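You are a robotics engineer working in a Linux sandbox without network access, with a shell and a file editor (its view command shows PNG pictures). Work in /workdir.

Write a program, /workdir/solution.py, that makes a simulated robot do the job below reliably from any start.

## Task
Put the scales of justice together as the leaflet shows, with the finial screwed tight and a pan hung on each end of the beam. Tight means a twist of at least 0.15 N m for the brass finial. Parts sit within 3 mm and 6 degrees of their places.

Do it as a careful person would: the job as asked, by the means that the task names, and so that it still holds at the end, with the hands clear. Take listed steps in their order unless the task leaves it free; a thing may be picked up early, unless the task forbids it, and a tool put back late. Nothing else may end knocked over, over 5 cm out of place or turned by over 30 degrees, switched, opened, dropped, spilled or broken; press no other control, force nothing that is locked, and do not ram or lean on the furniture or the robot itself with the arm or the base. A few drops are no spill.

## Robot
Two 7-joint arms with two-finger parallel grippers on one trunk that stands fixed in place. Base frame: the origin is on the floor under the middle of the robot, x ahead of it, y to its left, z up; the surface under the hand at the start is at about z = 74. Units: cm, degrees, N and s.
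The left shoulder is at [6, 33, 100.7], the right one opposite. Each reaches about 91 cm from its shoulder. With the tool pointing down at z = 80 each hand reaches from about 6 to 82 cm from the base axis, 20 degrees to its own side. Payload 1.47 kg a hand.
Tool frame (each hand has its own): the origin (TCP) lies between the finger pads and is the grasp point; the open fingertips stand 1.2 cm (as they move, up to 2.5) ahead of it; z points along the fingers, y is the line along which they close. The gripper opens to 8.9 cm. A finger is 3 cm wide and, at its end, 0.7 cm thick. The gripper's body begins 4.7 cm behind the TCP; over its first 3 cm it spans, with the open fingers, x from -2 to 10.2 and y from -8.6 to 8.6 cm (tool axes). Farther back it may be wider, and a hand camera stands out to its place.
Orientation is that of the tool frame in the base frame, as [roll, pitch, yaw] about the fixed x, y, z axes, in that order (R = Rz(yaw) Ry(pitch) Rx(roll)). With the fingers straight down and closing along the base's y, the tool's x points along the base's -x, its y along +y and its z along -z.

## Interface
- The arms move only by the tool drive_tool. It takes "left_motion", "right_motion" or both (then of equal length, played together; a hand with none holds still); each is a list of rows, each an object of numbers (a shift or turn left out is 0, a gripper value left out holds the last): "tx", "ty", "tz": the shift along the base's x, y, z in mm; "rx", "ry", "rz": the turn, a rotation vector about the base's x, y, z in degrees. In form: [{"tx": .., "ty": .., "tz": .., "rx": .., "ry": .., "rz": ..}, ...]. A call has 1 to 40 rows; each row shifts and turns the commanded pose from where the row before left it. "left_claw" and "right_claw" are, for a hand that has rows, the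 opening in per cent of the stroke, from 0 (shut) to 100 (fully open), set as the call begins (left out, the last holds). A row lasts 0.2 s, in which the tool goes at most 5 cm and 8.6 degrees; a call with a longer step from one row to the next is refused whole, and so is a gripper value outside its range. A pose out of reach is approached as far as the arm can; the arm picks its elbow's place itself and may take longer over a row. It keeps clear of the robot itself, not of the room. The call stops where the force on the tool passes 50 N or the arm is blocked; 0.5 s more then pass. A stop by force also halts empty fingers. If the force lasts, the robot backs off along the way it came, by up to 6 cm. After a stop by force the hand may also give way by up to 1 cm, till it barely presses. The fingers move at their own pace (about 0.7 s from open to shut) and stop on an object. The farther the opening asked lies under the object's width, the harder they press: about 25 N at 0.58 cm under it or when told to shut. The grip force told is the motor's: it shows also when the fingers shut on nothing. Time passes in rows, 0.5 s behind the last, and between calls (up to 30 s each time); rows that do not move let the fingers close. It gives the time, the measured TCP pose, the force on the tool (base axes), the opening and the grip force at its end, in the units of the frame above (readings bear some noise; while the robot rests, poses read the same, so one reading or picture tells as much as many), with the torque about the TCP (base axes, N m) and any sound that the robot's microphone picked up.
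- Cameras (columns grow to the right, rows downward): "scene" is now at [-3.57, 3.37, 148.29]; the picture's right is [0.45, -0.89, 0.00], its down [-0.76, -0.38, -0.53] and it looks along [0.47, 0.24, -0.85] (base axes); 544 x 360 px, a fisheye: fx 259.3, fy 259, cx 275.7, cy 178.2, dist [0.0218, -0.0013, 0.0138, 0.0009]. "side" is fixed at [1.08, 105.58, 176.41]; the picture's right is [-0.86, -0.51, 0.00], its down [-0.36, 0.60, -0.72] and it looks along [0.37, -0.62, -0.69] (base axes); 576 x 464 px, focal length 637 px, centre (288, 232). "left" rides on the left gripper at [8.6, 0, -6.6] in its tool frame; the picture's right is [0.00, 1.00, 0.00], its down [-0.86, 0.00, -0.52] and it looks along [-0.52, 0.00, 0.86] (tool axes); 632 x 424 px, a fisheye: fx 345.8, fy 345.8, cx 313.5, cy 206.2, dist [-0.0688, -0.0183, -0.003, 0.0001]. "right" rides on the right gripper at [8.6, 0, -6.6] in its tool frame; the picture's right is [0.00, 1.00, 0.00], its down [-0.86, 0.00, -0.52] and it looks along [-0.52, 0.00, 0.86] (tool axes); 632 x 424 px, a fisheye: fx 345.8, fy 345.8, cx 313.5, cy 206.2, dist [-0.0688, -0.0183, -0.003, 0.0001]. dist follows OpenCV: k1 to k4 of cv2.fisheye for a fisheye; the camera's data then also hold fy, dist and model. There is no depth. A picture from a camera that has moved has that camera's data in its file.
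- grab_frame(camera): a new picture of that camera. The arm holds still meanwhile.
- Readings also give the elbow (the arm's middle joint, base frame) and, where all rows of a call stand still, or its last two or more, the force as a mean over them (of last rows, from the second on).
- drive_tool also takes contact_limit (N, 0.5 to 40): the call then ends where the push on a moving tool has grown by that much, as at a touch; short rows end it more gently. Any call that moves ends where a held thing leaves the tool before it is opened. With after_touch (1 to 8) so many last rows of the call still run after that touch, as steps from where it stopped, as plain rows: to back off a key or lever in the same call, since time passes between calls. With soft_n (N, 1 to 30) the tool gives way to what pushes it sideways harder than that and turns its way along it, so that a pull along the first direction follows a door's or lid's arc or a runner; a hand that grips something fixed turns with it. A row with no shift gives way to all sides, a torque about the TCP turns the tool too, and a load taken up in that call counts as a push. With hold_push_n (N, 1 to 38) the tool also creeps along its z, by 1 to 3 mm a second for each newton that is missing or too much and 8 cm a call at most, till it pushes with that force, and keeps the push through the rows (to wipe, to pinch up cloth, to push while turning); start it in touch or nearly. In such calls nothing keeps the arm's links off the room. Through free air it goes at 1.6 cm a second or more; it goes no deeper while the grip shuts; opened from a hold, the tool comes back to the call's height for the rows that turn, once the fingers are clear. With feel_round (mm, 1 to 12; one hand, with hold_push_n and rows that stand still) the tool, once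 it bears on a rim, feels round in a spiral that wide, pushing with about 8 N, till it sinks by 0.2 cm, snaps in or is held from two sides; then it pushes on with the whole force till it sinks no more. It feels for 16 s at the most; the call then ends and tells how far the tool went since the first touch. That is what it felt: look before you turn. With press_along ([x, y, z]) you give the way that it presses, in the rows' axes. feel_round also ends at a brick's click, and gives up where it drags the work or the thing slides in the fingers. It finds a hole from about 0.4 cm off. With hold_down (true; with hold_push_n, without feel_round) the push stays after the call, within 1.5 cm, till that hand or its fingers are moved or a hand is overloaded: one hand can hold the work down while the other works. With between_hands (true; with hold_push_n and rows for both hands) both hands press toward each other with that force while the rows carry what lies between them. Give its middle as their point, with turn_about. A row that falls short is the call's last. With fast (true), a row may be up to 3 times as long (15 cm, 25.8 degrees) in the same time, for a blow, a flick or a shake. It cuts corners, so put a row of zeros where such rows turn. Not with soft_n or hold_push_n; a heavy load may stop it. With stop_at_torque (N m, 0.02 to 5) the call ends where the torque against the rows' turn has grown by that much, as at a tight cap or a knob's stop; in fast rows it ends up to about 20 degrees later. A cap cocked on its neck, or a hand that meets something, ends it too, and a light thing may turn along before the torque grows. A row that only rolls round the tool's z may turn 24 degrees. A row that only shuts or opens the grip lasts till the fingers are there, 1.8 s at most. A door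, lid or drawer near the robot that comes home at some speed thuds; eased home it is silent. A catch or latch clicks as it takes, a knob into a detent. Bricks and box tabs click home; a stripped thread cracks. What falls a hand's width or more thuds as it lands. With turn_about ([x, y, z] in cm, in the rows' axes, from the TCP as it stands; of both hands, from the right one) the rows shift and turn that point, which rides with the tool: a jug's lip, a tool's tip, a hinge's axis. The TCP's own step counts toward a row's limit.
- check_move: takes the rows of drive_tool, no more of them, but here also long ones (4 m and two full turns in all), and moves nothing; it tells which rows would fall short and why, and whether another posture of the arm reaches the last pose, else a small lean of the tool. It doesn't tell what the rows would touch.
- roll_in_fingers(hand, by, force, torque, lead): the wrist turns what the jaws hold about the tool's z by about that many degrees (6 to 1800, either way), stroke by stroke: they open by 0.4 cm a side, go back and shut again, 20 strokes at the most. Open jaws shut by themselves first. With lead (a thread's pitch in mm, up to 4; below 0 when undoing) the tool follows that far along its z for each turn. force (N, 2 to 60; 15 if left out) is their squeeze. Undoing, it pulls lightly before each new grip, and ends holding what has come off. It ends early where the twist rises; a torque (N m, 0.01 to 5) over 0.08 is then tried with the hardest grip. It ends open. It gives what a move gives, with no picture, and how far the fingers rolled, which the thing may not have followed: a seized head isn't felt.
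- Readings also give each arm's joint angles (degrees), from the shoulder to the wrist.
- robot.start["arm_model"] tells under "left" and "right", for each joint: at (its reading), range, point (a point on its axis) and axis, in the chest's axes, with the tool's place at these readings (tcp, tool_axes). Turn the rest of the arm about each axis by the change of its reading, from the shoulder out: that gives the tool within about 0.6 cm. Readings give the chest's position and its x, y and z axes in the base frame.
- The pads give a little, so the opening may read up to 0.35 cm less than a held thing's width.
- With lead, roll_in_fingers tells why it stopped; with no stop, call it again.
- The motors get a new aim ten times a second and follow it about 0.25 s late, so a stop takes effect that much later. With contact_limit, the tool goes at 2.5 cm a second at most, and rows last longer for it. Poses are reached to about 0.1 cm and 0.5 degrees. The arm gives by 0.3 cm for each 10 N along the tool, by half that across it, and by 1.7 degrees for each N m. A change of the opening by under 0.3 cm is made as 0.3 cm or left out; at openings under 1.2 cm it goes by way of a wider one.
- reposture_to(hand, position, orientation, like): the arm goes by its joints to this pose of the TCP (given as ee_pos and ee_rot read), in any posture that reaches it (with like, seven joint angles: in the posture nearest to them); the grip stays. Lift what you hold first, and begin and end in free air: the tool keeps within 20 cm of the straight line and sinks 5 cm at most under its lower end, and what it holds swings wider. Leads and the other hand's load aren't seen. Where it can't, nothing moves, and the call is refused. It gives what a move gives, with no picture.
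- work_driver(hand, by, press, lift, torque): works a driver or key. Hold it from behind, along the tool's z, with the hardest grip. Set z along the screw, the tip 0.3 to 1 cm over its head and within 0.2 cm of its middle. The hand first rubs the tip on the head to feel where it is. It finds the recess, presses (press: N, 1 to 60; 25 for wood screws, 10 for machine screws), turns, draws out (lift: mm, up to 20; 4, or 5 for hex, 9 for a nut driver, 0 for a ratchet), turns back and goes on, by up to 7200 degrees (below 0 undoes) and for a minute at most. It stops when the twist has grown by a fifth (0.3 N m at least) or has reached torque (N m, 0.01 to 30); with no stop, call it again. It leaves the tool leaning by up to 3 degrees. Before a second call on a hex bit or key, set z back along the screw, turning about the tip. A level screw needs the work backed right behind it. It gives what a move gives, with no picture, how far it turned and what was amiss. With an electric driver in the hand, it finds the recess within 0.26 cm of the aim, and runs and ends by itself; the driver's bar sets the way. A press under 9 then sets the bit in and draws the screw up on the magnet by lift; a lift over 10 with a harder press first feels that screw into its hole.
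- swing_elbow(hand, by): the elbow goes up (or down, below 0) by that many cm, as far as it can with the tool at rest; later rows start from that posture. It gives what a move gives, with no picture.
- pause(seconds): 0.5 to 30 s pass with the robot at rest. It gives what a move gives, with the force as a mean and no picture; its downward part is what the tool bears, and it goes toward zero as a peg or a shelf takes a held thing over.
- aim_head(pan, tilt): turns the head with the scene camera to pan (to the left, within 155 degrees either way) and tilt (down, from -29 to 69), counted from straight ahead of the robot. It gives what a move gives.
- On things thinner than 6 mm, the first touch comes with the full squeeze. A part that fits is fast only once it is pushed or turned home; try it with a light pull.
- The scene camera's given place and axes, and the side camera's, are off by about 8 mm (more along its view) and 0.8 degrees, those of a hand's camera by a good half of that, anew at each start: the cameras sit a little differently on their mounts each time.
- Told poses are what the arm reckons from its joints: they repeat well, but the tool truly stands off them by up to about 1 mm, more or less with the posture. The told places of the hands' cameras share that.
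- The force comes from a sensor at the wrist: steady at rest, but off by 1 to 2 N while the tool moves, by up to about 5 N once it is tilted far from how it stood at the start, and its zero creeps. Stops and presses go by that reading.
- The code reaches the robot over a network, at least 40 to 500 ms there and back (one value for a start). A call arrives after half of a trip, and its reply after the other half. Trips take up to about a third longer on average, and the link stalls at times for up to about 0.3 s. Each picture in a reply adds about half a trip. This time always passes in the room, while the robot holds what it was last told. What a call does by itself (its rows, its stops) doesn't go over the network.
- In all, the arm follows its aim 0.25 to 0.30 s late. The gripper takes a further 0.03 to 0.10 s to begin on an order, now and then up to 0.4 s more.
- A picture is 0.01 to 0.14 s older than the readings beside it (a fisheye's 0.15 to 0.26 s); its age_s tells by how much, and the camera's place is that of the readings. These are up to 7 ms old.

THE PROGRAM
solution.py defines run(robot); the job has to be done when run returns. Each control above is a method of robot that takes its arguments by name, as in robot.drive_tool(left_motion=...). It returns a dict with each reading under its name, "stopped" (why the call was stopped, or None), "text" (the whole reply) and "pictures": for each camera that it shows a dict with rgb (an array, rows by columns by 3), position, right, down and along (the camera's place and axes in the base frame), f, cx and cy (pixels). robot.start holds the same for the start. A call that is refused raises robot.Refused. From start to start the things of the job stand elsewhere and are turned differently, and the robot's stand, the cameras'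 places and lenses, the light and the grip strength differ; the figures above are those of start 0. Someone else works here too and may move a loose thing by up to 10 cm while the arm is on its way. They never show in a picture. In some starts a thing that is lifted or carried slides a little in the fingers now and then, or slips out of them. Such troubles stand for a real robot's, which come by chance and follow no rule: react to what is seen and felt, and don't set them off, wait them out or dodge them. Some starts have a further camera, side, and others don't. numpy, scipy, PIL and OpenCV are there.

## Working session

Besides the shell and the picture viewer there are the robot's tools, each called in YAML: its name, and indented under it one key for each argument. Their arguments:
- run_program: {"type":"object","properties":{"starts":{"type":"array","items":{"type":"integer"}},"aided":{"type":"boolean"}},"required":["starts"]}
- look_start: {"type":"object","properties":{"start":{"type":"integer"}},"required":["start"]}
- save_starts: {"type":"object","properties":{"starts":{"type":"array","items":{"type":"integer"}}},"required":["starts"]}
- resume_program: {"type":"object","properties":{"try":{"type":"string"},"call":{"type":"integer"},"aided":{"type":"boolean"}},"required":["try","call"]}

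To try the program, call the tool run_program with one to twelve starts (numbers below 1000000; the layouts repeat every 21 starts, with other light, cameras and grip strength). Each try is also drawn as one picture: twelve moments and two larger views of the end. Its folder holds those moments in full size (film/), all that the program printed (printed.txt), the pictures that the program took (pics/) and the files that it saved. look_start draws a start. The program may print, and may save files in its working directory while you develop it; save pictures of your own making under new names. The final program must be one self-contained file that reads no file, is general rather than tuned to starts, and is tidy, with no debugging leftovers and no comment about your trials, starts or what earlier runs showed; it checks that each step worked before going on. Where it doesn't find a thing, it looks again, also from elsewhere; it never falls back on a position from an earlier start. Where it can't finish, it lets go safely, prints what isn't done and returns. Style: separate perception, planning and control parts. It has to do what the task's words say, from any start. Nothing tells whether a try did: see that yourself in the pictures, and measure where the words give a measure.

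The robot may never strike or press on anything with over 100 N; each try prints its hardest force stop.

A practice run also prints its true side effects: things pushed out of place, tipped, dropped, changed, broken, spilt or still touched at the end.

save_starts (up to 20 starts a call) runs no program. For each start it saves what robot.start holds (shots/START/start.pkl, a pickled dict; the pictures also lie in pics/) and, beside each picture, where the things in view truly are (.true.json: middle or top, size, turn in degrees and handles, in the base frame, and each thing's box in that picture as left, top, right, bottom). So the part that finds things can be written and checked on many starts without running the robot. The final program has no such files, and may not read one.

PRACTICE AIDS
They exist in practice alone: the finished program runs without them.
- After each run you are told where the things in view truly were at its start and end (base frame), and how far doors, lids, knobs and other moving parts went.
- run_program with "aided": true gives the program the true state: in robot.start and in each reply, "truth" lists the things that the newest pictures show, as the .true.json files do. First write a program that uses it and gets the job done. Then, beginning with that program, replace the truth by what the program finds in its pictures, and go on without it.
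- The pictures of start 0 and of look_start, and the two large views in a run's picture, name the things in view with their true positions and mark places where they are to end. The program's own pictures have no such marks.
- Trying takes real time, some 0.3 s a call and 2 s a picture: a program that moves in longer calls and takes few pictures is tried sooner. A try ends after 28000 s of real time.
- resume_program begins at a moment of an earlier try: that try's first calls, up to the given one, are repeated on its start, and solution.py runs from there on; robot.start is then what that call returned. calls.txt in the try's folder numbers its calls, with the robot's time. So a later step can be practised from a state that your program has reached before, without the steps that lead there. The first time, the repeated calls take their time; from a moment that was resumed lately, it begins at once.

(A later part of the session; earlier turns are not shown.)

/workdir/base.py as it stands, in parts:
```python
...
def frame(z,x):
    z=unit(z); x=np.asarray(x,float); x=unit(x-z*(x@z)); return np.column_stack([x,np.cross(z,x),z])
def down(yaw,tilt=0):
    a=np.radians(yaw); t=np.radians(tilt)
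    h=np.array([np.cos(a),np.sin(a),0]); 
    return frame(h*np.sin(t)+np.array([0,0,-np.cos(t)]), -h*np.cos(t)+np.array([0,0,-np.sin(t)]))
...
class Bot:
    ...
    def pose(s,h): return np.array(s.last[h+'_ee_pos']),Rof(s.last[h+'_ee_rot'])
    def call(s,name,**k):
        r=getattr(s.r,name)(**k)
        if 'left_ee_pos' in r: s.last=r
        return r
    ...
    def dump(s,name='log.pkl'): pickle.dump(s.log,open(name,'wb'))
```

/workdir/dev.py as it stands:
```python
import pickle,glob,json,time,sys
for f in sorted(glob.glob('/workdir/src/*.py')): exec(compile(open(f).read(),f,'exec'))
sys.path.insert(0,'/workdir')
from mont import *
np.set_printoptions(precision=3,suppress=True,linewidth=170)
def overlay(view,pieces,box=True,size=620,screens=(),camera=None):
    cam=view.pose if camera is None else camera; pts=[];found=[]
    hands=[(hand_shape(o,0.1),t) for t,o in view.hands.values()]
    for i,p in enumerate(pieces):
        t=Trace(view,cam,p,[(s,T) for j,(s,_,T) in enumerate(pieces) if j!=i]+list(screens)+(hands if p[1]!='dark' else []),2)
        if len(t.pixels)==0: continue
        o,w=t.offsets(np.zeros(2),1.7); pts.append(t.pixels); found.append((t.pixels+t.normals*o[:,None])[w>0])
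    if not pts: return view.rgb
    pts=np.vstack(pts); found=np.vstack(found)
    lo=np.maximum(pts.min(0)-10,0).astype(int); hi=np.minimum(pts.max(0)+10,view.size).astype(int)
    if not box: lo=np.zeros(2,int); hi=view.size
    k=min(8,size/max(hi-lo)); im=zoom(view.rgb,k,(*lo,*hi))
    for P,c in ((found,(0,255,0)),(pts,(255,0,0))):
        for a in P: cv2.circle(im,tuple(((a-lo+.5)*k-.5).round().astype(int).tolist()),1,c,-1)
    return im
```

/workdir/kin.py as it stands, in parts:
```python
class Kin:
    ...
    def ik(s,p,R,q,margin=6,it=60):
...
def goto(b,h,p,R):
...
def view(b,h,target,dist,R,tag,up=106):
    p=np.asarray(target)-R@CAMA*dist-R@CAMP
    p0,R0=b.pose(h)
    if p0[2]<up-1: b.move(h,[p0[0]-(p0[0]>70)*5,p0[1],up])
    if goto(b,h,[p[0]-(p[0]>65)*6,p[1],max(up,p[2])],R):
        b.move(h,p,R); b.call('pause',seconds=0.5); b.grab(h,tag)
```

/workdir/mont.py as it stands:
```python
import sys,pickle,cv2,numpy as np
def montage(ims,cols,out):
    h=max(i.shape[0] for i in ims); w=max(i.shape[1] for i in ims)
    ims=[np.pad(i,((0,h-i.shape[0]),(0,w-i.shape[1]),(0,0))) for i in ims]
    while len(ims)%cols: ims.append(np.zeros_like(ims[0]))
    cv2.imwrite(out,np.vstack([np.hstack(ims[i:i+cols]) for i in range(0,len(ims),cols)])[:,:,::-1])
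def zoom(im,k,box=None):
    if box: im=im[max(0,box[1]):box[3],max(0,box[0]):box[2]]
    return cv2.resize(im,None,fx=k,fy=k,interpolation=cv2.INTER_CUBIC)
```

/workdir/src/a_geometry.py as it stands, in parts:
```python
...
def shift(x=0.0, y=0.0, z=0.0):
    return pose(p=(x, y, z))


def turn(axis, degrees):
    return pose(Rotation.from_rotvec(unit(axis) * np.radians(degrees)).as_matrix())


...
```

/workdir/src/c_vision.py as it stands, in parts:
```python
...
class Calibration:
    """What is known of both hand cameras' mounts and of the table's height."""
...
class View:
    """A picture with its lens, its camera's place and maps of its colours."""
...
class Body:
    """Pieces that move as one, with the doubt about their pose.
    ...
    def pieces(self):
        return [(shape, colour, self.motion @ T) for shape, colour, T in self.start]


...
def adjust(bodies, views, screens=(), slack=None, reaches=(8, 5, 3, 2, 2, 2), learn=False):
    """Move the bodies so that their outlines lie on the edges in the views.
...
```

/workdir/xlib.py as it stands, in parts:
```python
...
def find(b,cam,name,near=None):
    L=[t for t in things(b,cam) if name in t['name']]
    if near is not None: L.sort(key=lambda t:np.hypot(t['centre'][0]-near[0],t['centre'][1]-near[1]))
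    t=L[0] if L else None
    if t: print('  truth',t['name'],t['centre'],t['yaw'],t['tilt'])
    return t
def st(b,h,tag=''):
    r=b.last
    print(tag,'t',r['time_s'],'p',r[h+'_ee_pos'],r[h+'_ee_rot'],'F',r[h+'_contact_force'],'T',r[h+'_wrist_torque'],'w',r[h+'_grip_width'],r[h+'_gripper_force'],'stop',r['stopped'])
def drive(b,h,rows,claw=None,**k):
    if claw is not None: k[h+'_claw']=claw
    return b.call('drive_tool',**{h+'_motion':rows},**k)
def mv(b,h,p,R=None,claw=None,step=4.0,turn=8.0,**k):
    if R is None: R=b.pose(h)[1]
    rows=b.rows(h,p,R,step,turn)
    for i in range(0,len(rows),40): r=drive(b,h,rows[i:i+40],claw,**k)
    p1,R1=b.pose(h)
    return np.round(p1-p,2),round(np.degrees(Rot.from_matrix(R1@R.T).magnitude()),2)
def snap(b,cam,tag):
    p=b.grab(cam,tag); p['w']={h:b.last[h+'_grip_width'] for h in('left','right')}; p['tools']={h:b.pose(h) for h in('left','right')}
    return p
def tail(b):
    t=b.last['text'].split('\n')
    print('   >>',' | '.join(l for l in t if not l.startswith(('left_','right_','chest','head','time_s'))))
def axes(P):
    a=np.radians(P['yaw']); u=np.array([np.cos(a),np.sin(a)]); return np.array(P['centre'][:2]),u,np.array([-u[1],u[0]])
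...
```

```bash
cd /workdir; cat > exp3.py <<'E'
def run(robot):
    b=Bot(robot); h='left'
    drive(b,h,[{}],50); st(b,h); p1,R=b.pose(h); mv(b,h,[p1[0],p1[1],104]); 
    P=find(b,h,'plinth'); p,u,v=axes(P)
    view(b,h,[*p,89],17,down(107+180,-10),'asm',up=104); view(b,h,[*p,89],17,down(107+180-30,50),'asm',up=104); mv(b,h,b.pose(h)[0]+[0,0,12])
    goto(b,h,[65,33,104],down(180)); N=find(b,h,'pan',[65,33]); c,a,_=axes(N)
    R=down(N['yaw']-90); mv(b,h,[*c,90],R,claw=50); mv(b,h,[*c,74+7.7+2.49],R,step=1); st(b,h); drive(b,h,[{}],0); st(b,h); snap(b,h,'pan')
    mv(b,h,[*c,94.2],R); b.call('pause',seconds=1); st(b,h); find(b,h,'pan',c)
    R=down(P['yaw']-90); pin=p+8.5*u
    pin=p-8.5*u; out=-u
    mv(b,h,[*(pin+7*out+[0,10]),94.2],R); mv(b,h,[*(pin+7*out),94.2],R); mv(b,h,[*pin,94.2],R,step=2); st(b,h); find(b,h,'pan',pin)
    for du,dv in [(0,0),(.1,0),(.2,0),(.3,0),(-.2,0),(0,.2),(0,.3),(0,-.2),(0,0)]:
        q=pin+du*u+dv*v
        if b.last[h+'_grip_width']<1: break
        mv(b,h,[*q,94.5],R); e=mv(b,h,[*q,93.6],R,step=.3)
        snap(b,h,'panover')
        e2=mv(b,h,[*q,91],R,step=0.2,contact_limit=2.5)
        print((du,dv),e[0],e2[0]); st(b,h); find(b,h,'pan',pin)
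        if b.pose(h)[0][2]>92.2:
            drive(b,h,[{}],hold_push_n=3,feel_round=4); st(b,h); tail(b); find(b,h,'pan',pin)
        if (du,dv)!=(0,0) or len(b.log)<12: p1,_=b.pose(h); mv(b,h,[p1[0],p1[1],94],step=1); st(b,h,'up')
    drive(b,h,[{}],45); p1,_=b.pose(h); mv(b,h,[p1[0],p1[1],104]); b.call('pause',seconds=2); find(b,h,'pan',pin); find(b,h,'plinth')
    view(b,h,[*pin,88],19,down(107+180,20),'asm',up=104)
    b.dump()
E
cat base.py kin.py xlib.py exp3.py > solution.py
```

```text
(no output)
```

resume_program:
  try: "012_start20"
  call: 129
  aided: true

```text
start 20: the program ran to its end; ended at 488 s after 98 calls; force stops 0; side effects: none; picture: runs/013_start20/film.png
truly, at the start (base frame, cm): marble plinth middle [64.3, 14.3, 82.2], turned 17.0 degrees; reeded column middle [56.4, 43.5, 79.5], turned 65.0 degrees; balance beam middle [45.4, 7.7, 75.2], turned -178.0 degrees; hanging pan middle [65.3, 33.3, 78.3], turned -74.0 degrees; hanging pan middle [70.1, -15.0, 78.3], turned -60.0 degrees; brass finial middle [63.9, 43.3, 75.2], turned -55.0 degrees
truly, at the end (base frame, cm): marble plinth middle [64.2, 14.2, 82.2], turned 15.0 degrees; reeded column middle [64.2, 14.2, 82.5], turned 70.0 degrees; balance beam middle [64.2, 14.1, 89.2], turned -165.0 degrees; hanging pan middle [56.1, 11.9, 85.8], turned 17.0 degrees; hanging pan middle [70.1, -15.0, 78.3], turned -60.0 degrees; brass finial middle [64.2, 14.2, 90.9], turned 146.0 degrees
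ol got
  truth hanging pan [56.0, 12.2, 87.3] 17.0 0
 t 456.0 p [56.1, 12.02, 91.68] [179.6, 0.9, 105.9] F [0.0, 0.2, 0.4] T [-0.05, 0.01, -0.01] w 2.21 27.6 stop stopped in row 1 (left hand): it sank and bears again, or is held from two sides; the commanded pose is now the measured one
   >> left joints allow a turn about the tool's z of: [340.0, -50.0] | the left tool went since the first touch: [0.1, -0.24, -1.49] | stopped in row 1 (left hand): it sank and bears again, or is held from two sides; the commanded pose is now the measured one
  truth hanging pan [56.2, 11.9, 85.8] 17.0 1
up t 457.6 p [56.13, 12.05, 93.97] [179.6, 0.9, 105.9] F [-0.4, 0.5, -0.5] T [-0.06, -0.06, -0.01] w 2.21 27.8 stop None
(0, -0.2) [0.06 0.02 0.  ] [0.05 0.02 1.94]
 t 462.0 p [56.13, 11.78, 92.94] [-179.9, 0.2, 106.0] F [-0.4, 1.3, 0.0] T [-0.09, -0.03, 0.01] w 2.21 27.2 stop stopped in row 6 (left hand): the force on the tool changed by as much as was asked; the commanded pose now lies on the row's line, as far along as the tool got
  truth hanging pan [56.1, 11.8, 87.1] 17.0 0
 t 470.3 p [55.91, 11.9, 91.65] [179.4, 0.0, 106.0] F [0.4, 1.0, 0.6] T [-0.12, -0.02, 0.0] w 2.21 27.8 stop stopped in row 1 (left hand): it sank and bears again, or is held from two sides; the commanded pose is now the measured one
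   >> left joints allow a turn about the tool's z of: [340.0, -50.0] | the left tool went since the first touch: [-0.24, 0.06, 0.0] | stopped in row 1 (left hand): it sank and bears again, or is held from two sides; the commanded pose is now the measured one
  truth hanging pan [55.9, 11.9, 85.8] 17.0 0
up t 471.9 p [55.91, 11.89, 93.98] [179.4, 0.0, 106.0] F [-0.3, 0.8, 0.1] T [-0.11, -0.04, -0.02] w 2.21 27.8 stop None
(0, 0) [ 0.01 -0.01  0.09] [ 0.07 -0.04  0.67]
 t 477.7 p [56.1, 11.92, 91.67] [-179.6, -0.1, 106.0] F [-0.8, 0.4, 0.9] T [-0.05, -0.09, 0.0] w 2.21 28.2 stop stopped in row 13 (left hand): the force on the tool changed by as much as was asked; the commanded pose now lies on the row's line, as far along as the tool got
  truth hanging pan [56.1, 11.9, 85.8] 17.0 0
  truth hanging pan [56.1, 11.9, 85.8] 17.0 0
  truth marble plinth [64.2, 14.2, 82.2] 15.0 0
goto left [ 54.7  16.2 104. ] err [-0.03 -0.04  0.03] 0.22 None [ 15.  -1.  -2. 110.  20.  62. 111.] [15.2, -1.2, -2.9, 110.1, 19.4, 62.3, 111.4] 485.3
move left [54.73 16.22 96.66] err [-0.02 -0.01 -0.02] 0.15 F [-0.8, 0.4, 0.5] w 3.99 stop None J [15.3, 2.1, -2.4, 118.4, 22.3, 51.6, 107.1] pics []
```

```bash
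cd /workdir; cut -c1-330 runs/013_start20/printed.txt | sed 's/stopped in row.*/STOP/'
```

```text
 t 350.5 p [64.34, 14.36, 91.78] [-180.0, -1.0, -147.3] F [0.0, 0.6, 0.2] T [-0.09, -0.02, 0.0] w 4.43 0.0 stop None
  truth marble plinth [64.2, 14.3, 82.2] 16.0 0
goto left [ 64.5  13.2 104. ] err [-0.03 -0.02  0.03] 0.24 None [ 21.  41.   2.  46.  -9.  99. 128.] [22.3, 40.3, -0.5, 46.7, -7.7, 99.0, 127.9] 358.3
move left [64.55 13.16 96.86] err [ 0.08 -0.01  0.03] 0.39 F [-0.2, 0.3, 0.2] w 4.43 stop None J [22.1, 37.4, -0.6, 63.3, -7.2, 85.8, 129.7] pics []
move left [ 64.62  13.16 104.  ] err [ 0.04  0.02 -0.1 ] 0.0 F [0.1, 0.7, -0.8] w 4.43 stop None J [22.4, 41.6, -1.2, 44.8, -6.9, 100.1, 127.9] pics []
goto left [ 59.6  20.4 104. ] err [ 0.08 -0.09 -0.03] 0.25 None [-5. 22. -1. 86. 47. 92. 64.] [-5.9, 22.8, 0.1, 85.4, 46.5, 92.2, 64.2] 365.9
move left [65.6  20.35 93.96] err [-0.06  0.08 -0.06] 0.21 F [-0.8, -0.3, -0.1] w 4.43 stop None J [-5.4, 39.3, 0.7, 75.6, 46.6, 86.4, 60.1] pics []
goto left [ 65  33 104] err [ 0.01  0.   -0.03] 0.14 None [ 0. 23. -0. 74. -0. 82.  0.] [0.5, 23.3, -0.7, 74.4, 0.3, 82.2, -0.1] 372.6
  truth hanging pan [65.3, 33.3, 78.3] -74.0 0
 t 376.5 p [65.33, 33.27, 84.19] [179.9, 0.1, 15.8] F [0.2, 0.4, 0.1] T [-0.06, 0.02, -0.01] w 4.43 0.1 stop None
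 t 377.9 p [65.33, 33.27, 84.21] [179.9, 0.1, 15.9] F [0.2, 0.3, 0.0] T [-0.09, 0.02, -0.01] w 2.21 28.0 stop None
 t 381.3 p [65.31, 33.27, 94.15] [-179.6, -0.1, 15.9] F [0.1, 0.5, -0.1] T [-0.07, 0.02, -0.01] w 2.21 27.5 stop None
  truth hanging pan [65.3, 33.3, 88.3] -74.0 1
 t 389.3 p [56.02, 11.89, 94.2] [179.8, 0.2, 106.0] F [-0.3, 0.6, -0.4] T [-0.08, -0.04, 0.0] w 2.21 27.9 stop None
  truth hanging pan [56.0, 11.9, 88.3] 17.0 0
(0, 0) [-0.06  0.02 -0.02] [0.02 0.01 0.69]
 t 395.2 p [56.05, 11.97, 91.69] [-179.7, 0.2, 106.0] F [-0.7, 0.7, 0.6] T [-0.07, -0.06, 0.0] w 2.21 27.4 stop STOP
  truth hanging pan [56.0, 11.9, 85.8] 17.0 1
up t 396.9 p [55.99, 11.97, 93.98] [-179.7, 0.2, 106.0] F [0.0, 0.2, -0.7] T [-0.01, 0.01, -0.01] w 2.21 27.2 stop None
(0.1, 0) [-0.02 -0.   -0.04] [ 0.01 -0.02  0.68]
 t 402.6 p [56.14, 11.96, 91.68] [-179.8, -0.3, 106.0] F [0.2, 0.6, 0.4] T [-0.08, 0.03, 0.0] w 2.21 28.0 stop STOP
  truth hanging pan [56.1, 12.0, 85.8] 17.0 1
up t 404.2 p [56.14, 12.02, 94.0] [-179.8, -0.3, 106.0] F [-0.2, 0.4, -0.8] T [-0.05, -0.02, 0.0] w 2.21 28.2 stop None
(0.2, 0) [-0.    0.04  0.05] [-0.04 -0.05  1.16]
 t 409.4 p [56.18, 11.96, 92.16] [179.8, 0.2, 106.0] F [-0.8, -0.1, -0.9] T [-0.05, 0.0, -0.01] w 2.21 27.8 stop STOP
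  truth hanging pan [56.2, 11.9, 86.3] 17.0 0
up t 410.8 p [56.22, 12.07, 94.12] [180.0, 0.2, 106.4] F [0.2, 0.5, -0.9] T [-0.07, 0.04, -0.01] w 2.21 27.7 stop None
(0.3, 0) [ 0.    0.06 -0.03] [0.03 0.03 2.16]
 t 414.9 p [56.35, 12.07, 93.16] [179.9, -0.2, 105.9] F [-0.7, 0.4, 1.0] T [-0.03, -0.05, 0.0] w 2.21 27.8 stop STOP
  truth hanging pan [56.3, 12.1, 87.3] 17.0 0
 t 421.0 p [56.18, 11.94, 91.69] [-180.0, 0.3, 105.9] F [-0.1, 0.6, 0.6] T [-0.08, -0.06, -0.01] w 2.21 28.1 stop STOP
   >> left joints allow a turn about the tool's z of: [340.0, -50.0] | the left tool went since the first touch: [-0.13, -0.12, -1.5] | STOP
  truth hanging pan [56.2, 11.9, 85.8] 17.0 0
up t 422.8 p [56.23, 11.94, 94.04] [180.0, 0.4, 105.9] F [-0.3, 0.5, -0.9] T [-0.07, -0.05, -0.01] w 2.21 27.3 stop None
(-0.2, 0) [-0.11  0.01  0.04] [-0.06  0.02  2.14]
 t 427.0 p [55.78, 11.92, 93.14] [-180.0, 0.3, 105.9] F [-0.3, 0.3, 0.3] T [-0.03, -0.04, 0.0] w 2.21 27.1 stop STOP
  truth hanging pan [55.8, 11.9, 87.3] 17.0 0
 t 433.3 p [56.07, 11.83, 91.68] [179.5, 0.3, 105.9] F [-0.3, 0.6, 0.8] T [-0.08, 0.03, -0.01] w 2.21 28.1 stop STOP
   >> left joints allow a turn about the tool's z of: [340.0, -50.0] | the left tool went since the first touch: [0.28, -0.08, -1.5] | STOP
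  truth hanging pan [56.1, 11.8, 85.8] 17.0 0
up t 434.9 p [56.09, 11.9, 93.99] [179.4, 0.4, 105.9] F [0.0, 0.8, -0.7] T [-0.12, 0.0, -0.01] w 2.21 27.9 stop None
(0, 0.2) [ 0.02 -0.06  0.  ] [ 0.11 -0.11  1.96]
 t 439.4 p [56.08, 12.04, 92.96] [179.8, -0.1, 105.9] F [0.7, -1.2, 0.0] T [-0.09, -0.05, 0.01] w 2.21 27.4 stop STOP
  truth hanging pan [56.1, 12.1, 87.1] 17.0 0
 t 443.9 p [56.15, 11.93, 91.67] [179.9, -0.6, 105.9] F [-0.5, 0.8, 1.0] T [-0.06, -0.04, 0.0] w 2.21 28.2 stop STOP
   >> left joints allow a turn about the tool's z of: [340.0, -50.0] | the left tool went since the first touch: [0.1, -0.12, -1.3] | STOP
  truth hanging pan [56.1, 12.0, 85.8] 17.0 1
up t 445.5 p [56.17, 11.97, 94.02] [179.9, -0.6, 105.9] F [0.0, 0.4, -0.5] T [-0.05, -0.01, 0.0] w 2.21 27.7 stop None
(0, 0.3) [0.   0.04 0.01] [0.05 0.02 2.17]
 t 449.8 p [56.0, 12.27, 93.17] [180.0, 0.4, 105.9] F [0.0, 0.3, 0.4] T [-0.03, -0.01, 0.0] w 2.21 27.9 stop STOP
  truth hanging pan [56.0, 12.2, 87.3] 17.0 0
 t 456.0 p [56.1, 12.02, 91.68] [179.6, 0.9, 105.9] F [0.0, 0.2, 0.4] T [-0.05, 0.01, -0.01] w 2.21 27.6 stop STOP
   >> left joints allow a turn about the tool's z of: [340.0, -50.0] | the left tool went since the first touch: [0.1, -0.24, -1.49] | STOP
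  truth hanging pan [56.2, 11.9, 85.8] 17.0 1
up t 457.6 p [56.13, 12.05, 93.97] [179.6, 0.9, 105.9] F [-0.4, 0.5, -0.5] T [-0.06, -0.06, -0.01] w 2.21 27.8 stop None
(0, -0.2) [0.06 0.02 0.  ] [0.05 0.02 1.94]
 t 462.0 p [56.13, 11.78, 92.94] [-179.9, 0.2, 106.0] F [-0.4, 1.3, 0.0] T [-0.09, -0.03, 0.01] w 2.21 27.2 stop STOP
  truth hanging pan [56.1, 11.8, 87.1] 17.0 0
 t 470.3 p [55.91, 11.9, 91.65] [179.4, 0.0, 106.0] F [0.4, 1.0, 0.6] T [-0.12, -0.02, 0.0] w 2.21 27.8 stop STOP
   >> left joints allow a turn about the tool's z of: [340.0, -50.0] | the left tool went since the first touch: [-0.24, 0.06, 0.0] | STOP
  truth hanging pan [55.9, 11.9, 85.8] 17.0 0
up t 471.9 p [55.91, 11.89, 93.98] [179.4, 0.0, 106.0] F [-0.3, 0.8, 0.1] T [-0.11, -0.04, -0.02] w 2.21 27.8 stop None
(0, 0) [ 0.01 -0.01  0.09] [ 0.07 -0.04  0.67]
 t 477.7 p [56.1, 11.92, 91.67] [-179.6, -0.1, 106.0] F [-0.8, 0.4, 0.9] T [-0.05, -0.09, 0.0] w 2.21 28.2 stop STOP
  truth hanging pan [56.1, 11.9, 85.8] 17.0 0
  truth hanging pan [56.1, 11.9, 85.8] 17.0 0
  truth marble plinth [64.2, 14.2, 82.2] 15.0 0
goto left [ 54.7  16.2 104. ] err [-0.03 -0.04  0.03] 0.22 None [ 15.  -1.  -2. 110.  20.  62. 111.] [15.2, -1.2, -2.9, 110.1, 19.4, 62.3, 111.4] 485.3
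move left [54.73 16.22 96.66] err [-0.02 -0.01 -0.02] 0.15 F [-0.8, 0.4, 0.5] w 3.99 stop None J [15.3, 2.1, -2.4, 118.4, 22.3, 51.6, 107.1] pics []
```

```bash
cd /workdir; python3 - <<'E'
import pickle
from mont import *
L=pickle.load(open('runs/013_start20/log.pkl','rb'))
A=[p for p in L if p['tag']=='asm']; B=[p for p in L if p['tag'] in('pan','panover')][:2]
C=[p for p in pickle.load(open('runs/010_start20/log.pkl','rb')) if p['tag']=='finover']
montage([p['rgb'] for p in A+B+C],2,'v/asm.png')
E
```

```text
(no output)
```

View /workdir/v/asm.png

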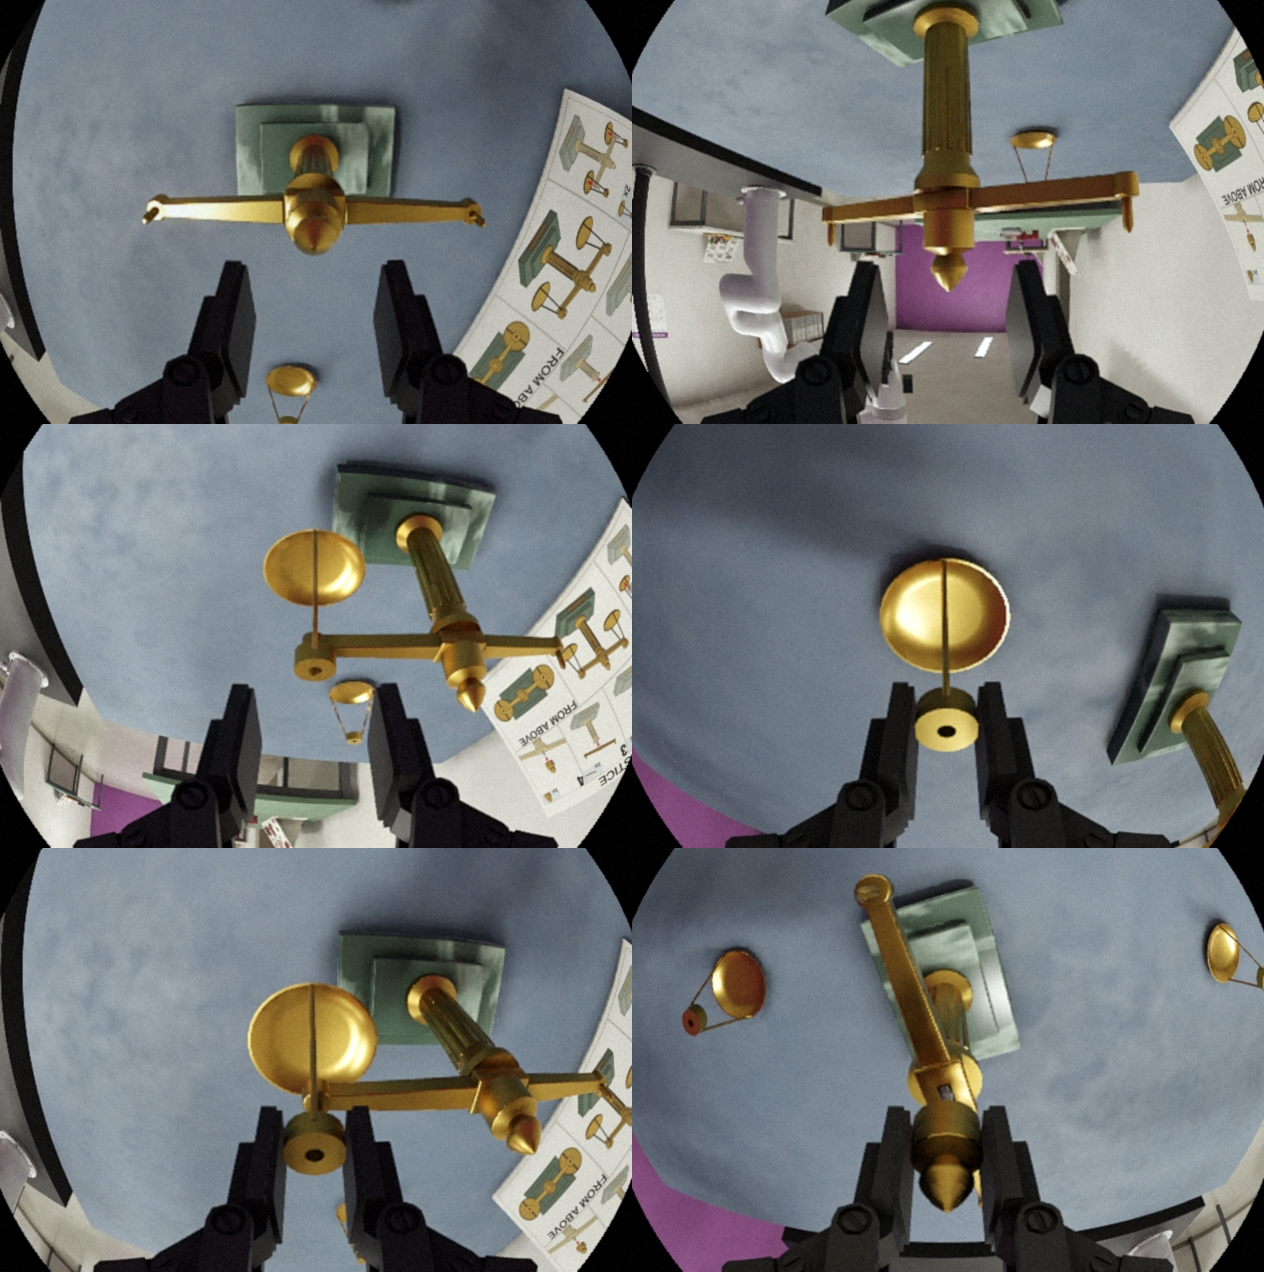

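```bash
cd /workdir; cat > t.py <<'E'
from dev import *
L=pickle.load(open('runs/013_start20/log.pkl','rb'))
A=[p for p in L if p['tag']=='asm']
cal=Calibration()
def mk(p,w=4.43): return View(p['cam'],p,cal,{p['cam']:(pose(p['tcp'][1],p['tcp'][0]),p.get('w',{}).get(p['cam'],w))})
V=[mk(p) for p in A[:2]]
P=shift(64.25,14.3,74)@turn(Z,16)
pc=[(SHAPES['plinth'],'marble',P),(SHAPES['column'],'brass',P@shift(z=2.95)),(SHAPES['beam'],'brass',P@shift(z=13.95)),(SHAPES['finial'],'brass',P@shift(z=14.95))]
b=Body(pc,P,[.3,.3,1e-3,1e-5,1e-5,.03],True)
adjust([b],V,learn=True,reaches=(16,10,6,4,3,2,2)); print(cal.mean,b.support,b.edges)
B=[Body([p],p[2],[.1,.1,.2 if i else 1e-3,.01,.01,.01],True) for i,p in enumerate(b.pieces)]
adjust(B,V,learn=True,reaches=(4,3,2,2,2)); print(cal.mean)
for x in B: print(x.pieces[0][2][:3,3],x.support,x.edges,x.spread)
pcs=[x.pieces[0] for x in B]
montage([overlay(v,pcs) for v in V]+[zoom(V[1].rgb,6,(260,160,370,300))],3,'v/o.png')
E
python3 t.py
```

```text
[-0.037 -0.143  0.153  0.007  0.002  0.005  0.     0.     0.     0.     0.     0.    74.037] 881 1262
[-0.039 -0.124  0.15   0.007  0.002  0.006  0.     0.     0.     0.     0.     0.    74.005]
[64.284 14.236 74.005] 263 337 [0.05  0.041 0.001 0.005 0.004 0.003]
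[64.239 14.375 77.025] 266 291 [0.049 0.039 0.023 0.002 0.002 0.01 ]
[64.291 14.343 88.086] 344 475 [0.049 0.035 0.022 0.006 0.002 0.002]
[64.26  14.368 89.015] 122 156 [0.05  0.038 0.024 0.008 0.006 0.01 ]
```

View /workdir/v/o.png

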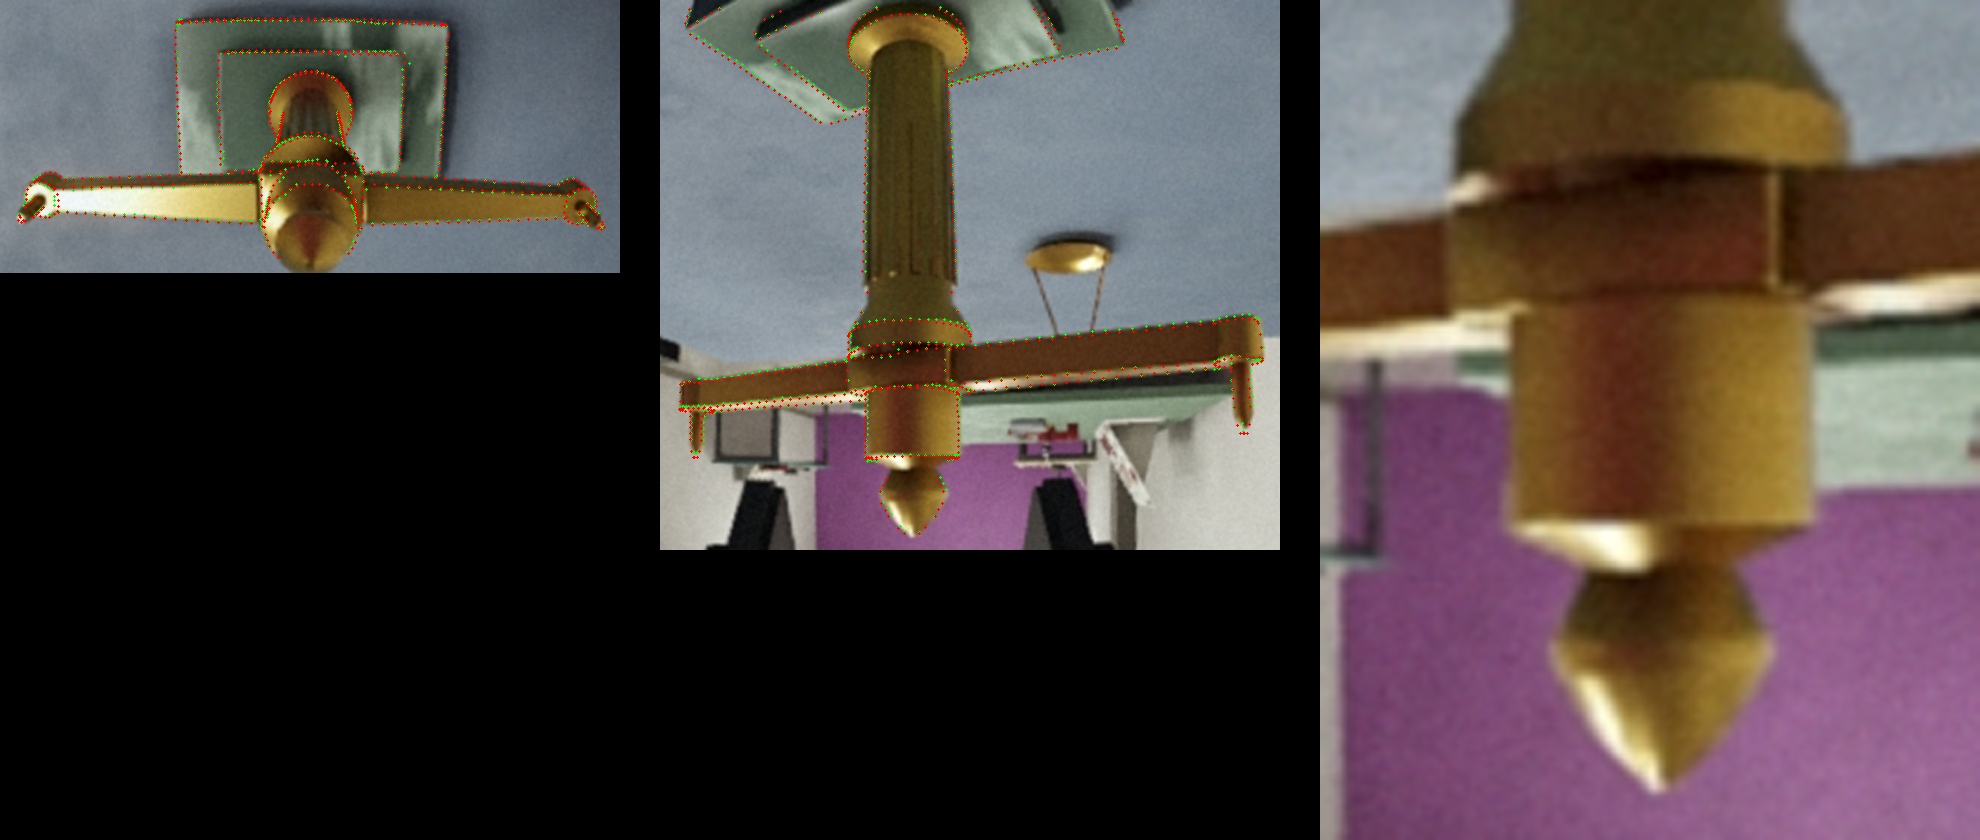

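```bash
cd /workdir; cat > exp3.py <<'E'
def run(robot):
    b=Bot(robot); h='left'
    mv(b,'right',[40,-35,108],down(-20))
    goto(b,h,[66,22,102],down(180,-15)); P=find(b,h,'plinth'); p,u,v=axes(P)
    # close across the rod's wide side or thin side
    R=frame([np.sin(.7)*v[0]*np.sign(v[0]),np.sin(.7)*v[1]*np.sign(v[0]),-np.cos(.7)],[0,0,1])
    q=np.r_[p,86.]
    goto(b,h,q-10*R[:,2],R); P=find(b,h,'plinth'); p,u,v=axes(P); q=np.r_[p,86.]; mv(b,h,q,R,claw=50); st(b,h)
    drive(b,h,[{}],0); st(b,h); mv(b,h,q+[0,0,1],R,step=.3); b.call('pause',seconds=1); st(b,h); find(b,h,'plinth')
    R2=Rot.from_euler('z',-35,degrees=True).as_matrix()@R
    mv(b,h,q+[-9,0,1],R2,step=1,turn=3); st(b,h); find(b,h,'plinth')
    mv(b,h,q+[-9,0,-1],R2,step=.2,contact_limit=14); st(b,h); drive(b,h,[{}],50); mv(b,h,q+[-9,0,0]-10*R2[:,2],R2); find(b,h,'plinth')
    # speed of check_move and its reply
    r=b.call('check_move',left_motion=[{'tx':300},{'tx':-300,'rz':100}]); print(r['text']); print({k:v for k,v in r.items() if k not in('text',)})
    r=b.call('check_move',left_motion=[{'tx':10}]); print(r['text']); print({k:v for k,v in r.items() if k not in('text',)})
E
cat base.py kin.py xlib.py exp3.py > solution.py
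```

```text
(no output)
```

run_program:
  starts: [5]
  aided: true

```text
start 5: the program ran to its end; ended at 23 s after 18 calls; force stops 0; side effects: none; picture: runs/014_start5/film.png
truly, at the start (base frame, cm): marble plinth middle [76.4, 19.8, 82.2], turned 98.0 degrees; reeded column middle [70.9, 7.6, 79.5], turned 5.0 degrees; balance beam middle [66.6, -5.0, 75.2], turned 168.0 degrees; hanging pan middle [59.0, 33.8, 78.3], turned -142.0 degrees; hanging pan middle [66.1, -25.1, 78.3], turned -56.0 degrees; brass finial middle [53.4, 25.1, 75.2], turned 134.0 degrees
truly, at the end (base frame, cm): marble plinth middle [67.4, 19.8, 82.2], turned 63.0 degrees; reeded column middle [70.9, 7.6, 79.5], turned 5.0 degrees; balance beam middle [66.6, -5.0, 75.2], turned 168.0 degrees; hanging pan middle [59.0, 33.8, 78.3], turned -142.0 degrees; hanging pan middle [66.1, -25.1, 78.3], turned -56.0 degrees; brass finial middle [53.4, 25.1, 75.2], turned 134.0 degrees; leaflet middle [97.0, 13.7, 87.3], turned -94.0 degrees
 the force on the tool changed by as much as was asked; the commanded pose now lies on the row's line, as far along as the tool got
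  truth marble plinth [67.4, 19.8, 82.2] 63.0 0
left hand would fall short: row 1 (row 1: the arm is stretched; short by 1.0 cm and 0.0 degrees; another posture of the arm reaches the last pose)
{'stopped': None, 'left hand would fall short': 'row 1 (row 1: the arm is stretched; short by 1.0 cm and 0.0 degrees; another posture of the arm reaches the last pose)', 'truth': [{'name': 'marble plinth', 'centre': [67.4, 19.8, 82.2], 'size': [13.6, 9.0, 16.4], 'yaw': 63.0, 'tilt': 0, 'foot_top_z': [74.0, 90.4]}, {'name': 'reeded column', 'centre': [70.9, 7.6, 79.5], 'size': [4.0, 4.0, 11.0], 'yaw': 5.0, 'tilt': 0, 'foot_top_z': [74.0, 85.0]}, {'name': 'balance beam', 'centre': [66.6, -5.0, 75.2], 'size': [18.3, 2.0, 2.5], 'yaw': 168.0, 'tilt': 0, 'foot_top_z': [74.0, 76.5]}, {'name': 'hanging pan', 'centre': [59.0, 33.8, 78.3], 'size': [6.8, 6.9, 8.6], 'yaw': -142.0, 'tilt': 0, 'foot_top_z': [74.0, 82.6]}, {'name': 'hanging pan', 'centre': [66.1, -25.1, 78.3], 'size': [6.8, 6.9, 8.6], 'yaw': -56.0, 'tilt': 0, 'foot_top_z': [74.0, 82.6]}, {'name': 'brass finial', 'centre': [53.4, 25.1, 75.2], 'size': [2.5, 2.5, 3.8], 'yaw': 134.0, 'tilt': 90, 'foot_top_z': [74.0, 76.5]}, {'name': 'leaflet', 'centre': [97.0, 13.7, 87.3], 'size': [42.0, 19.3, 26.5], 'yaw': -94.0, 'tilt': 0, 'foot_top_z': [74.0, 100.5]}], 'pictures': {}}
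every row is in reach
{'stopped': None, 'every row is in reach': '', 'truth': [{'name': 'marble plinth', 'centre': [67.4, 19.8, 82.2], 'size': [13.6, 9.0, 16.4], 'yaw': 63.0, 'tilt': 0, 'foot_top_z': [74.0, 90.4]}, {'name': 'reeded column', 'centre': [70.9, 7.6, 79.5], 'size': [4.0, 4.0, 11.0], 'yaw': 5.0, 'tilt': 0, 'foot_top_z': [74.0, 85.0]}, {'name': 'balance beam', 'centre': [66.6, -5.0, 75.2], 'size': [18.3, 2.0, 2.5], 'yaw': 168.0, 'tilt': 0, 'foot_top_z': [74.0, 76.5]}, {'name': 'hanging pan', 'centre': [59.0, 33.8, 78.3], 'size': [6.8, 6.9, 8.6], 'yaw': -142.0, 'tilt': 0, 'foot_top_z': [74.0, 82.6]}, {'name': 'hanging pan', 'centre': [66.1, -25.1, 78.3], 'size': [6.8, 6.9, 8.6], 'yaw': -56.0, 'tilt': 0, 'foot_top_z': [74.0, 82.6]}, {'name': 'brass finial', 'centre': [53.4, 25.1, 75.2], 'size': [2.5, 2.5, 3.8], 'yaw': 134.0, 'tilt': 90, 'foot_top_z': [74.0, 76.5]}, {'name': 'leaflet', 'centre': [97.0, 13.7, 87.3], 'size': [42.0, 19.3, 26.5], 'yaw': -94.0, 'tilt': 0, 'foot_top_z': [74.0, 100.5]}], 'pictures': {}}
```

```bash
cd /workdir; head -9 runs/014_start5/printed.txt | cut -c1-200; python3 - <<'E'
import pickle,numpy as np
s=pickle.load(open('shots/0/start.pkl','rb'))
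for h in('left','right'):
    m=s['arm_model'][h]
    for k,v in m.items(): print(h,k,np.round(v,2).tolist() if not isinstance(v,str) else v)
print([k for k in s])
E
cat > t.py <<'E'
import pickle,numpy as np
exec(open('base.py').read()); exec(open('kin.py').read())
s=pickle.load(open('shots/0/start.pkl','rb')); k=Kin(s,'left')
for z in (76.5,80,85,88,91.5,94,97,100,103,106):
    row=[]
    for t in (0,10,20,30,45,60,75):
        r=np.arange(55,100,0.25); R=down(0,t)@np.diag([-1,-1,1])
        q=np.tile([0,40,0,40,0,60-t,0.],(len(r),1)); p=np.c_[6+r,33+0*r,z+0*r]
        q,e=k.ik(p,R,q,margin=2,it=150); row.append(r[e<0.02].max() if (e<0.02).any() else 0)
    print(z,row)
E
python3 t.py
```

```text
goto left [ 66  22 102] err [ 0.01  0.01 -0.05] 0.1 None [12. 15. -1. 94. -3. 56. 13.] [13.0, 14.6, -1.9, 94.5, -2.9, 56.1, 12.5] 5.8
  truth marble plinth [76.4, 19.8, 82.2] 98.0 0
goto left [70.  18.9 93.6] err [-0.03  0.03  0.04] 0.01 None [ 55.  26. -44. 115.  -1.  10.  29.] [55.3, 25.7, -44.0, 114.6, -1.0, 9.8, 29.0] 7.8
  truth marble plinth [76.4, 19.8, 82.2] 98.0 0
 t 9.2 p [76.45, 19.74, 85.94] [-179.8, -40.0, 7.8] F [0.0, -0.1, 1.2] T [-0.02, 0.07, 0.0] w 4.45 0.1 stop None
 t 10.5 p [76.41, 19.78, 85.89] [-179.8, -40.0, 7.8] F [0.2, -0.4, 0.6] T [-0.08, 0.05, 0.03] w 0.99 22.3 stop None
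 t 13.6 p [76.4, 19.79, 87.04] [179.9, -40.2, 8.1] F [0.1, 0.0, -7.6] T [-0.01, 0.06, 0.01] w 0.99 22.0 stop None
  truth marble plinth [76.4, 19.8, 83.3] 98.0 1
 t 16.9 p [67.38, 19.78, 87.13] [179.9, -40.0, -26.8] F [0.4, 0.3, -7.3] T [0.01, 0.11, -0.06] w 0.99 22.0 stop None
left at [-59.07, -23.08, 45.35, 122.22, 16.85, 75.0, 159.4]
left range [[-175.0, 175.0], [-116.0, 118.0], [-175.0, 175.0], [-3.0, 181.0], [-175.0, 175.0], [-95.0, 178.0], [-175.0, 175.0]]
left point [[6.0, 33.0, 0.0], [6.0, 33.0, 0.0], [0.1, 23.15, 26.95], [5.04, 24.14, 28.4], [38.61, 34.33, 26.75], [38.61, 34.33, 26.75], [45.74, 36.99, 17.06]]
left axis [[0.0, 0.0, -1.0], [-0.86, 0.51, 0.0], [0.2, 0.34, -0.92], [-0.27, 0.92, 0.28], [-0.9, -0.34, 0.26], [-0.35, 0.94, -0.0], [-0.0, 0.0, 1.0]]
76.5 [np.float64(72.5), np.float64(76.5), np.float64(80.25), np.float64(83.5), np.float64(86.5), np.float64(87.25), np.float64(85.5)]
80 [np.float64(72.25), np.float64(76.5), np.float64(80.5), np.float64(83.75), np.float64(87.0), np.float64(88.25), np.float64(87.0)]
85 [np.float64(71.75), np.float64(76.25), np.float64(80.25), np.float64(83.75), np.float64(87.5), np.float64(89.25), np.float64(88.5)]
88 [np.float64(71.25), np.float64(75.75), np.float64(80.0), np.float64(83.5), np.float64(87.5), np.float64(89.5), np.float64(89.25)]
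91.5 [np.float64(70.5), np.float64(75.0), np.float64(79.5), np.float64(83.25), np.float64(87.5), np.float64(90.0), np.float64(89.75)]
94 [np.float64(69.75), np.float64(74.5), np.float64(79.0), np.float64(82.75), np.float64(87.5), np.float64(90.0), np.float64(90.25)]
97 [np.float64(69.0), np.float64(73.75), np.float64(78.25), np.float64(82.25), np.float64(87.0), np.float64(90.0), np.float64(90.5)]
100 [np.float64(67.75), np.float64(72.75), np.float64(77.25), np.float64(81.5), np.float64(86.5), np.float64(89.75), np.float64(90.5)]
103 [np.float64(66.5), np.float64(71.5), np.float64(76.25), np.float64(80.5), np.float64(86.0), np.float64(89.5), np.float64(90.5)]
106 [np.float64(65.0), np.float64(70.0), np.float64(75.0), np.float64(79.5), np.float64(85.25), np.float64(89.0), np.float64(90.5)]Traceback (most recent call last):
  File "<stdin>", line 5, in <module>
    return _wrapfunc(a, 'round', decimals=decimals, out=out)
    return _wrapit(obj, method, *args, **kwds)
    result = getattr(arr, method)(*args, **kwds)
numpy._core._exceptions._UFuncOutputCastingError: Cannot cast ufunc 'multiply' output from dtype('float64') to dtype('bool') with casting rule 'same_kind'
```

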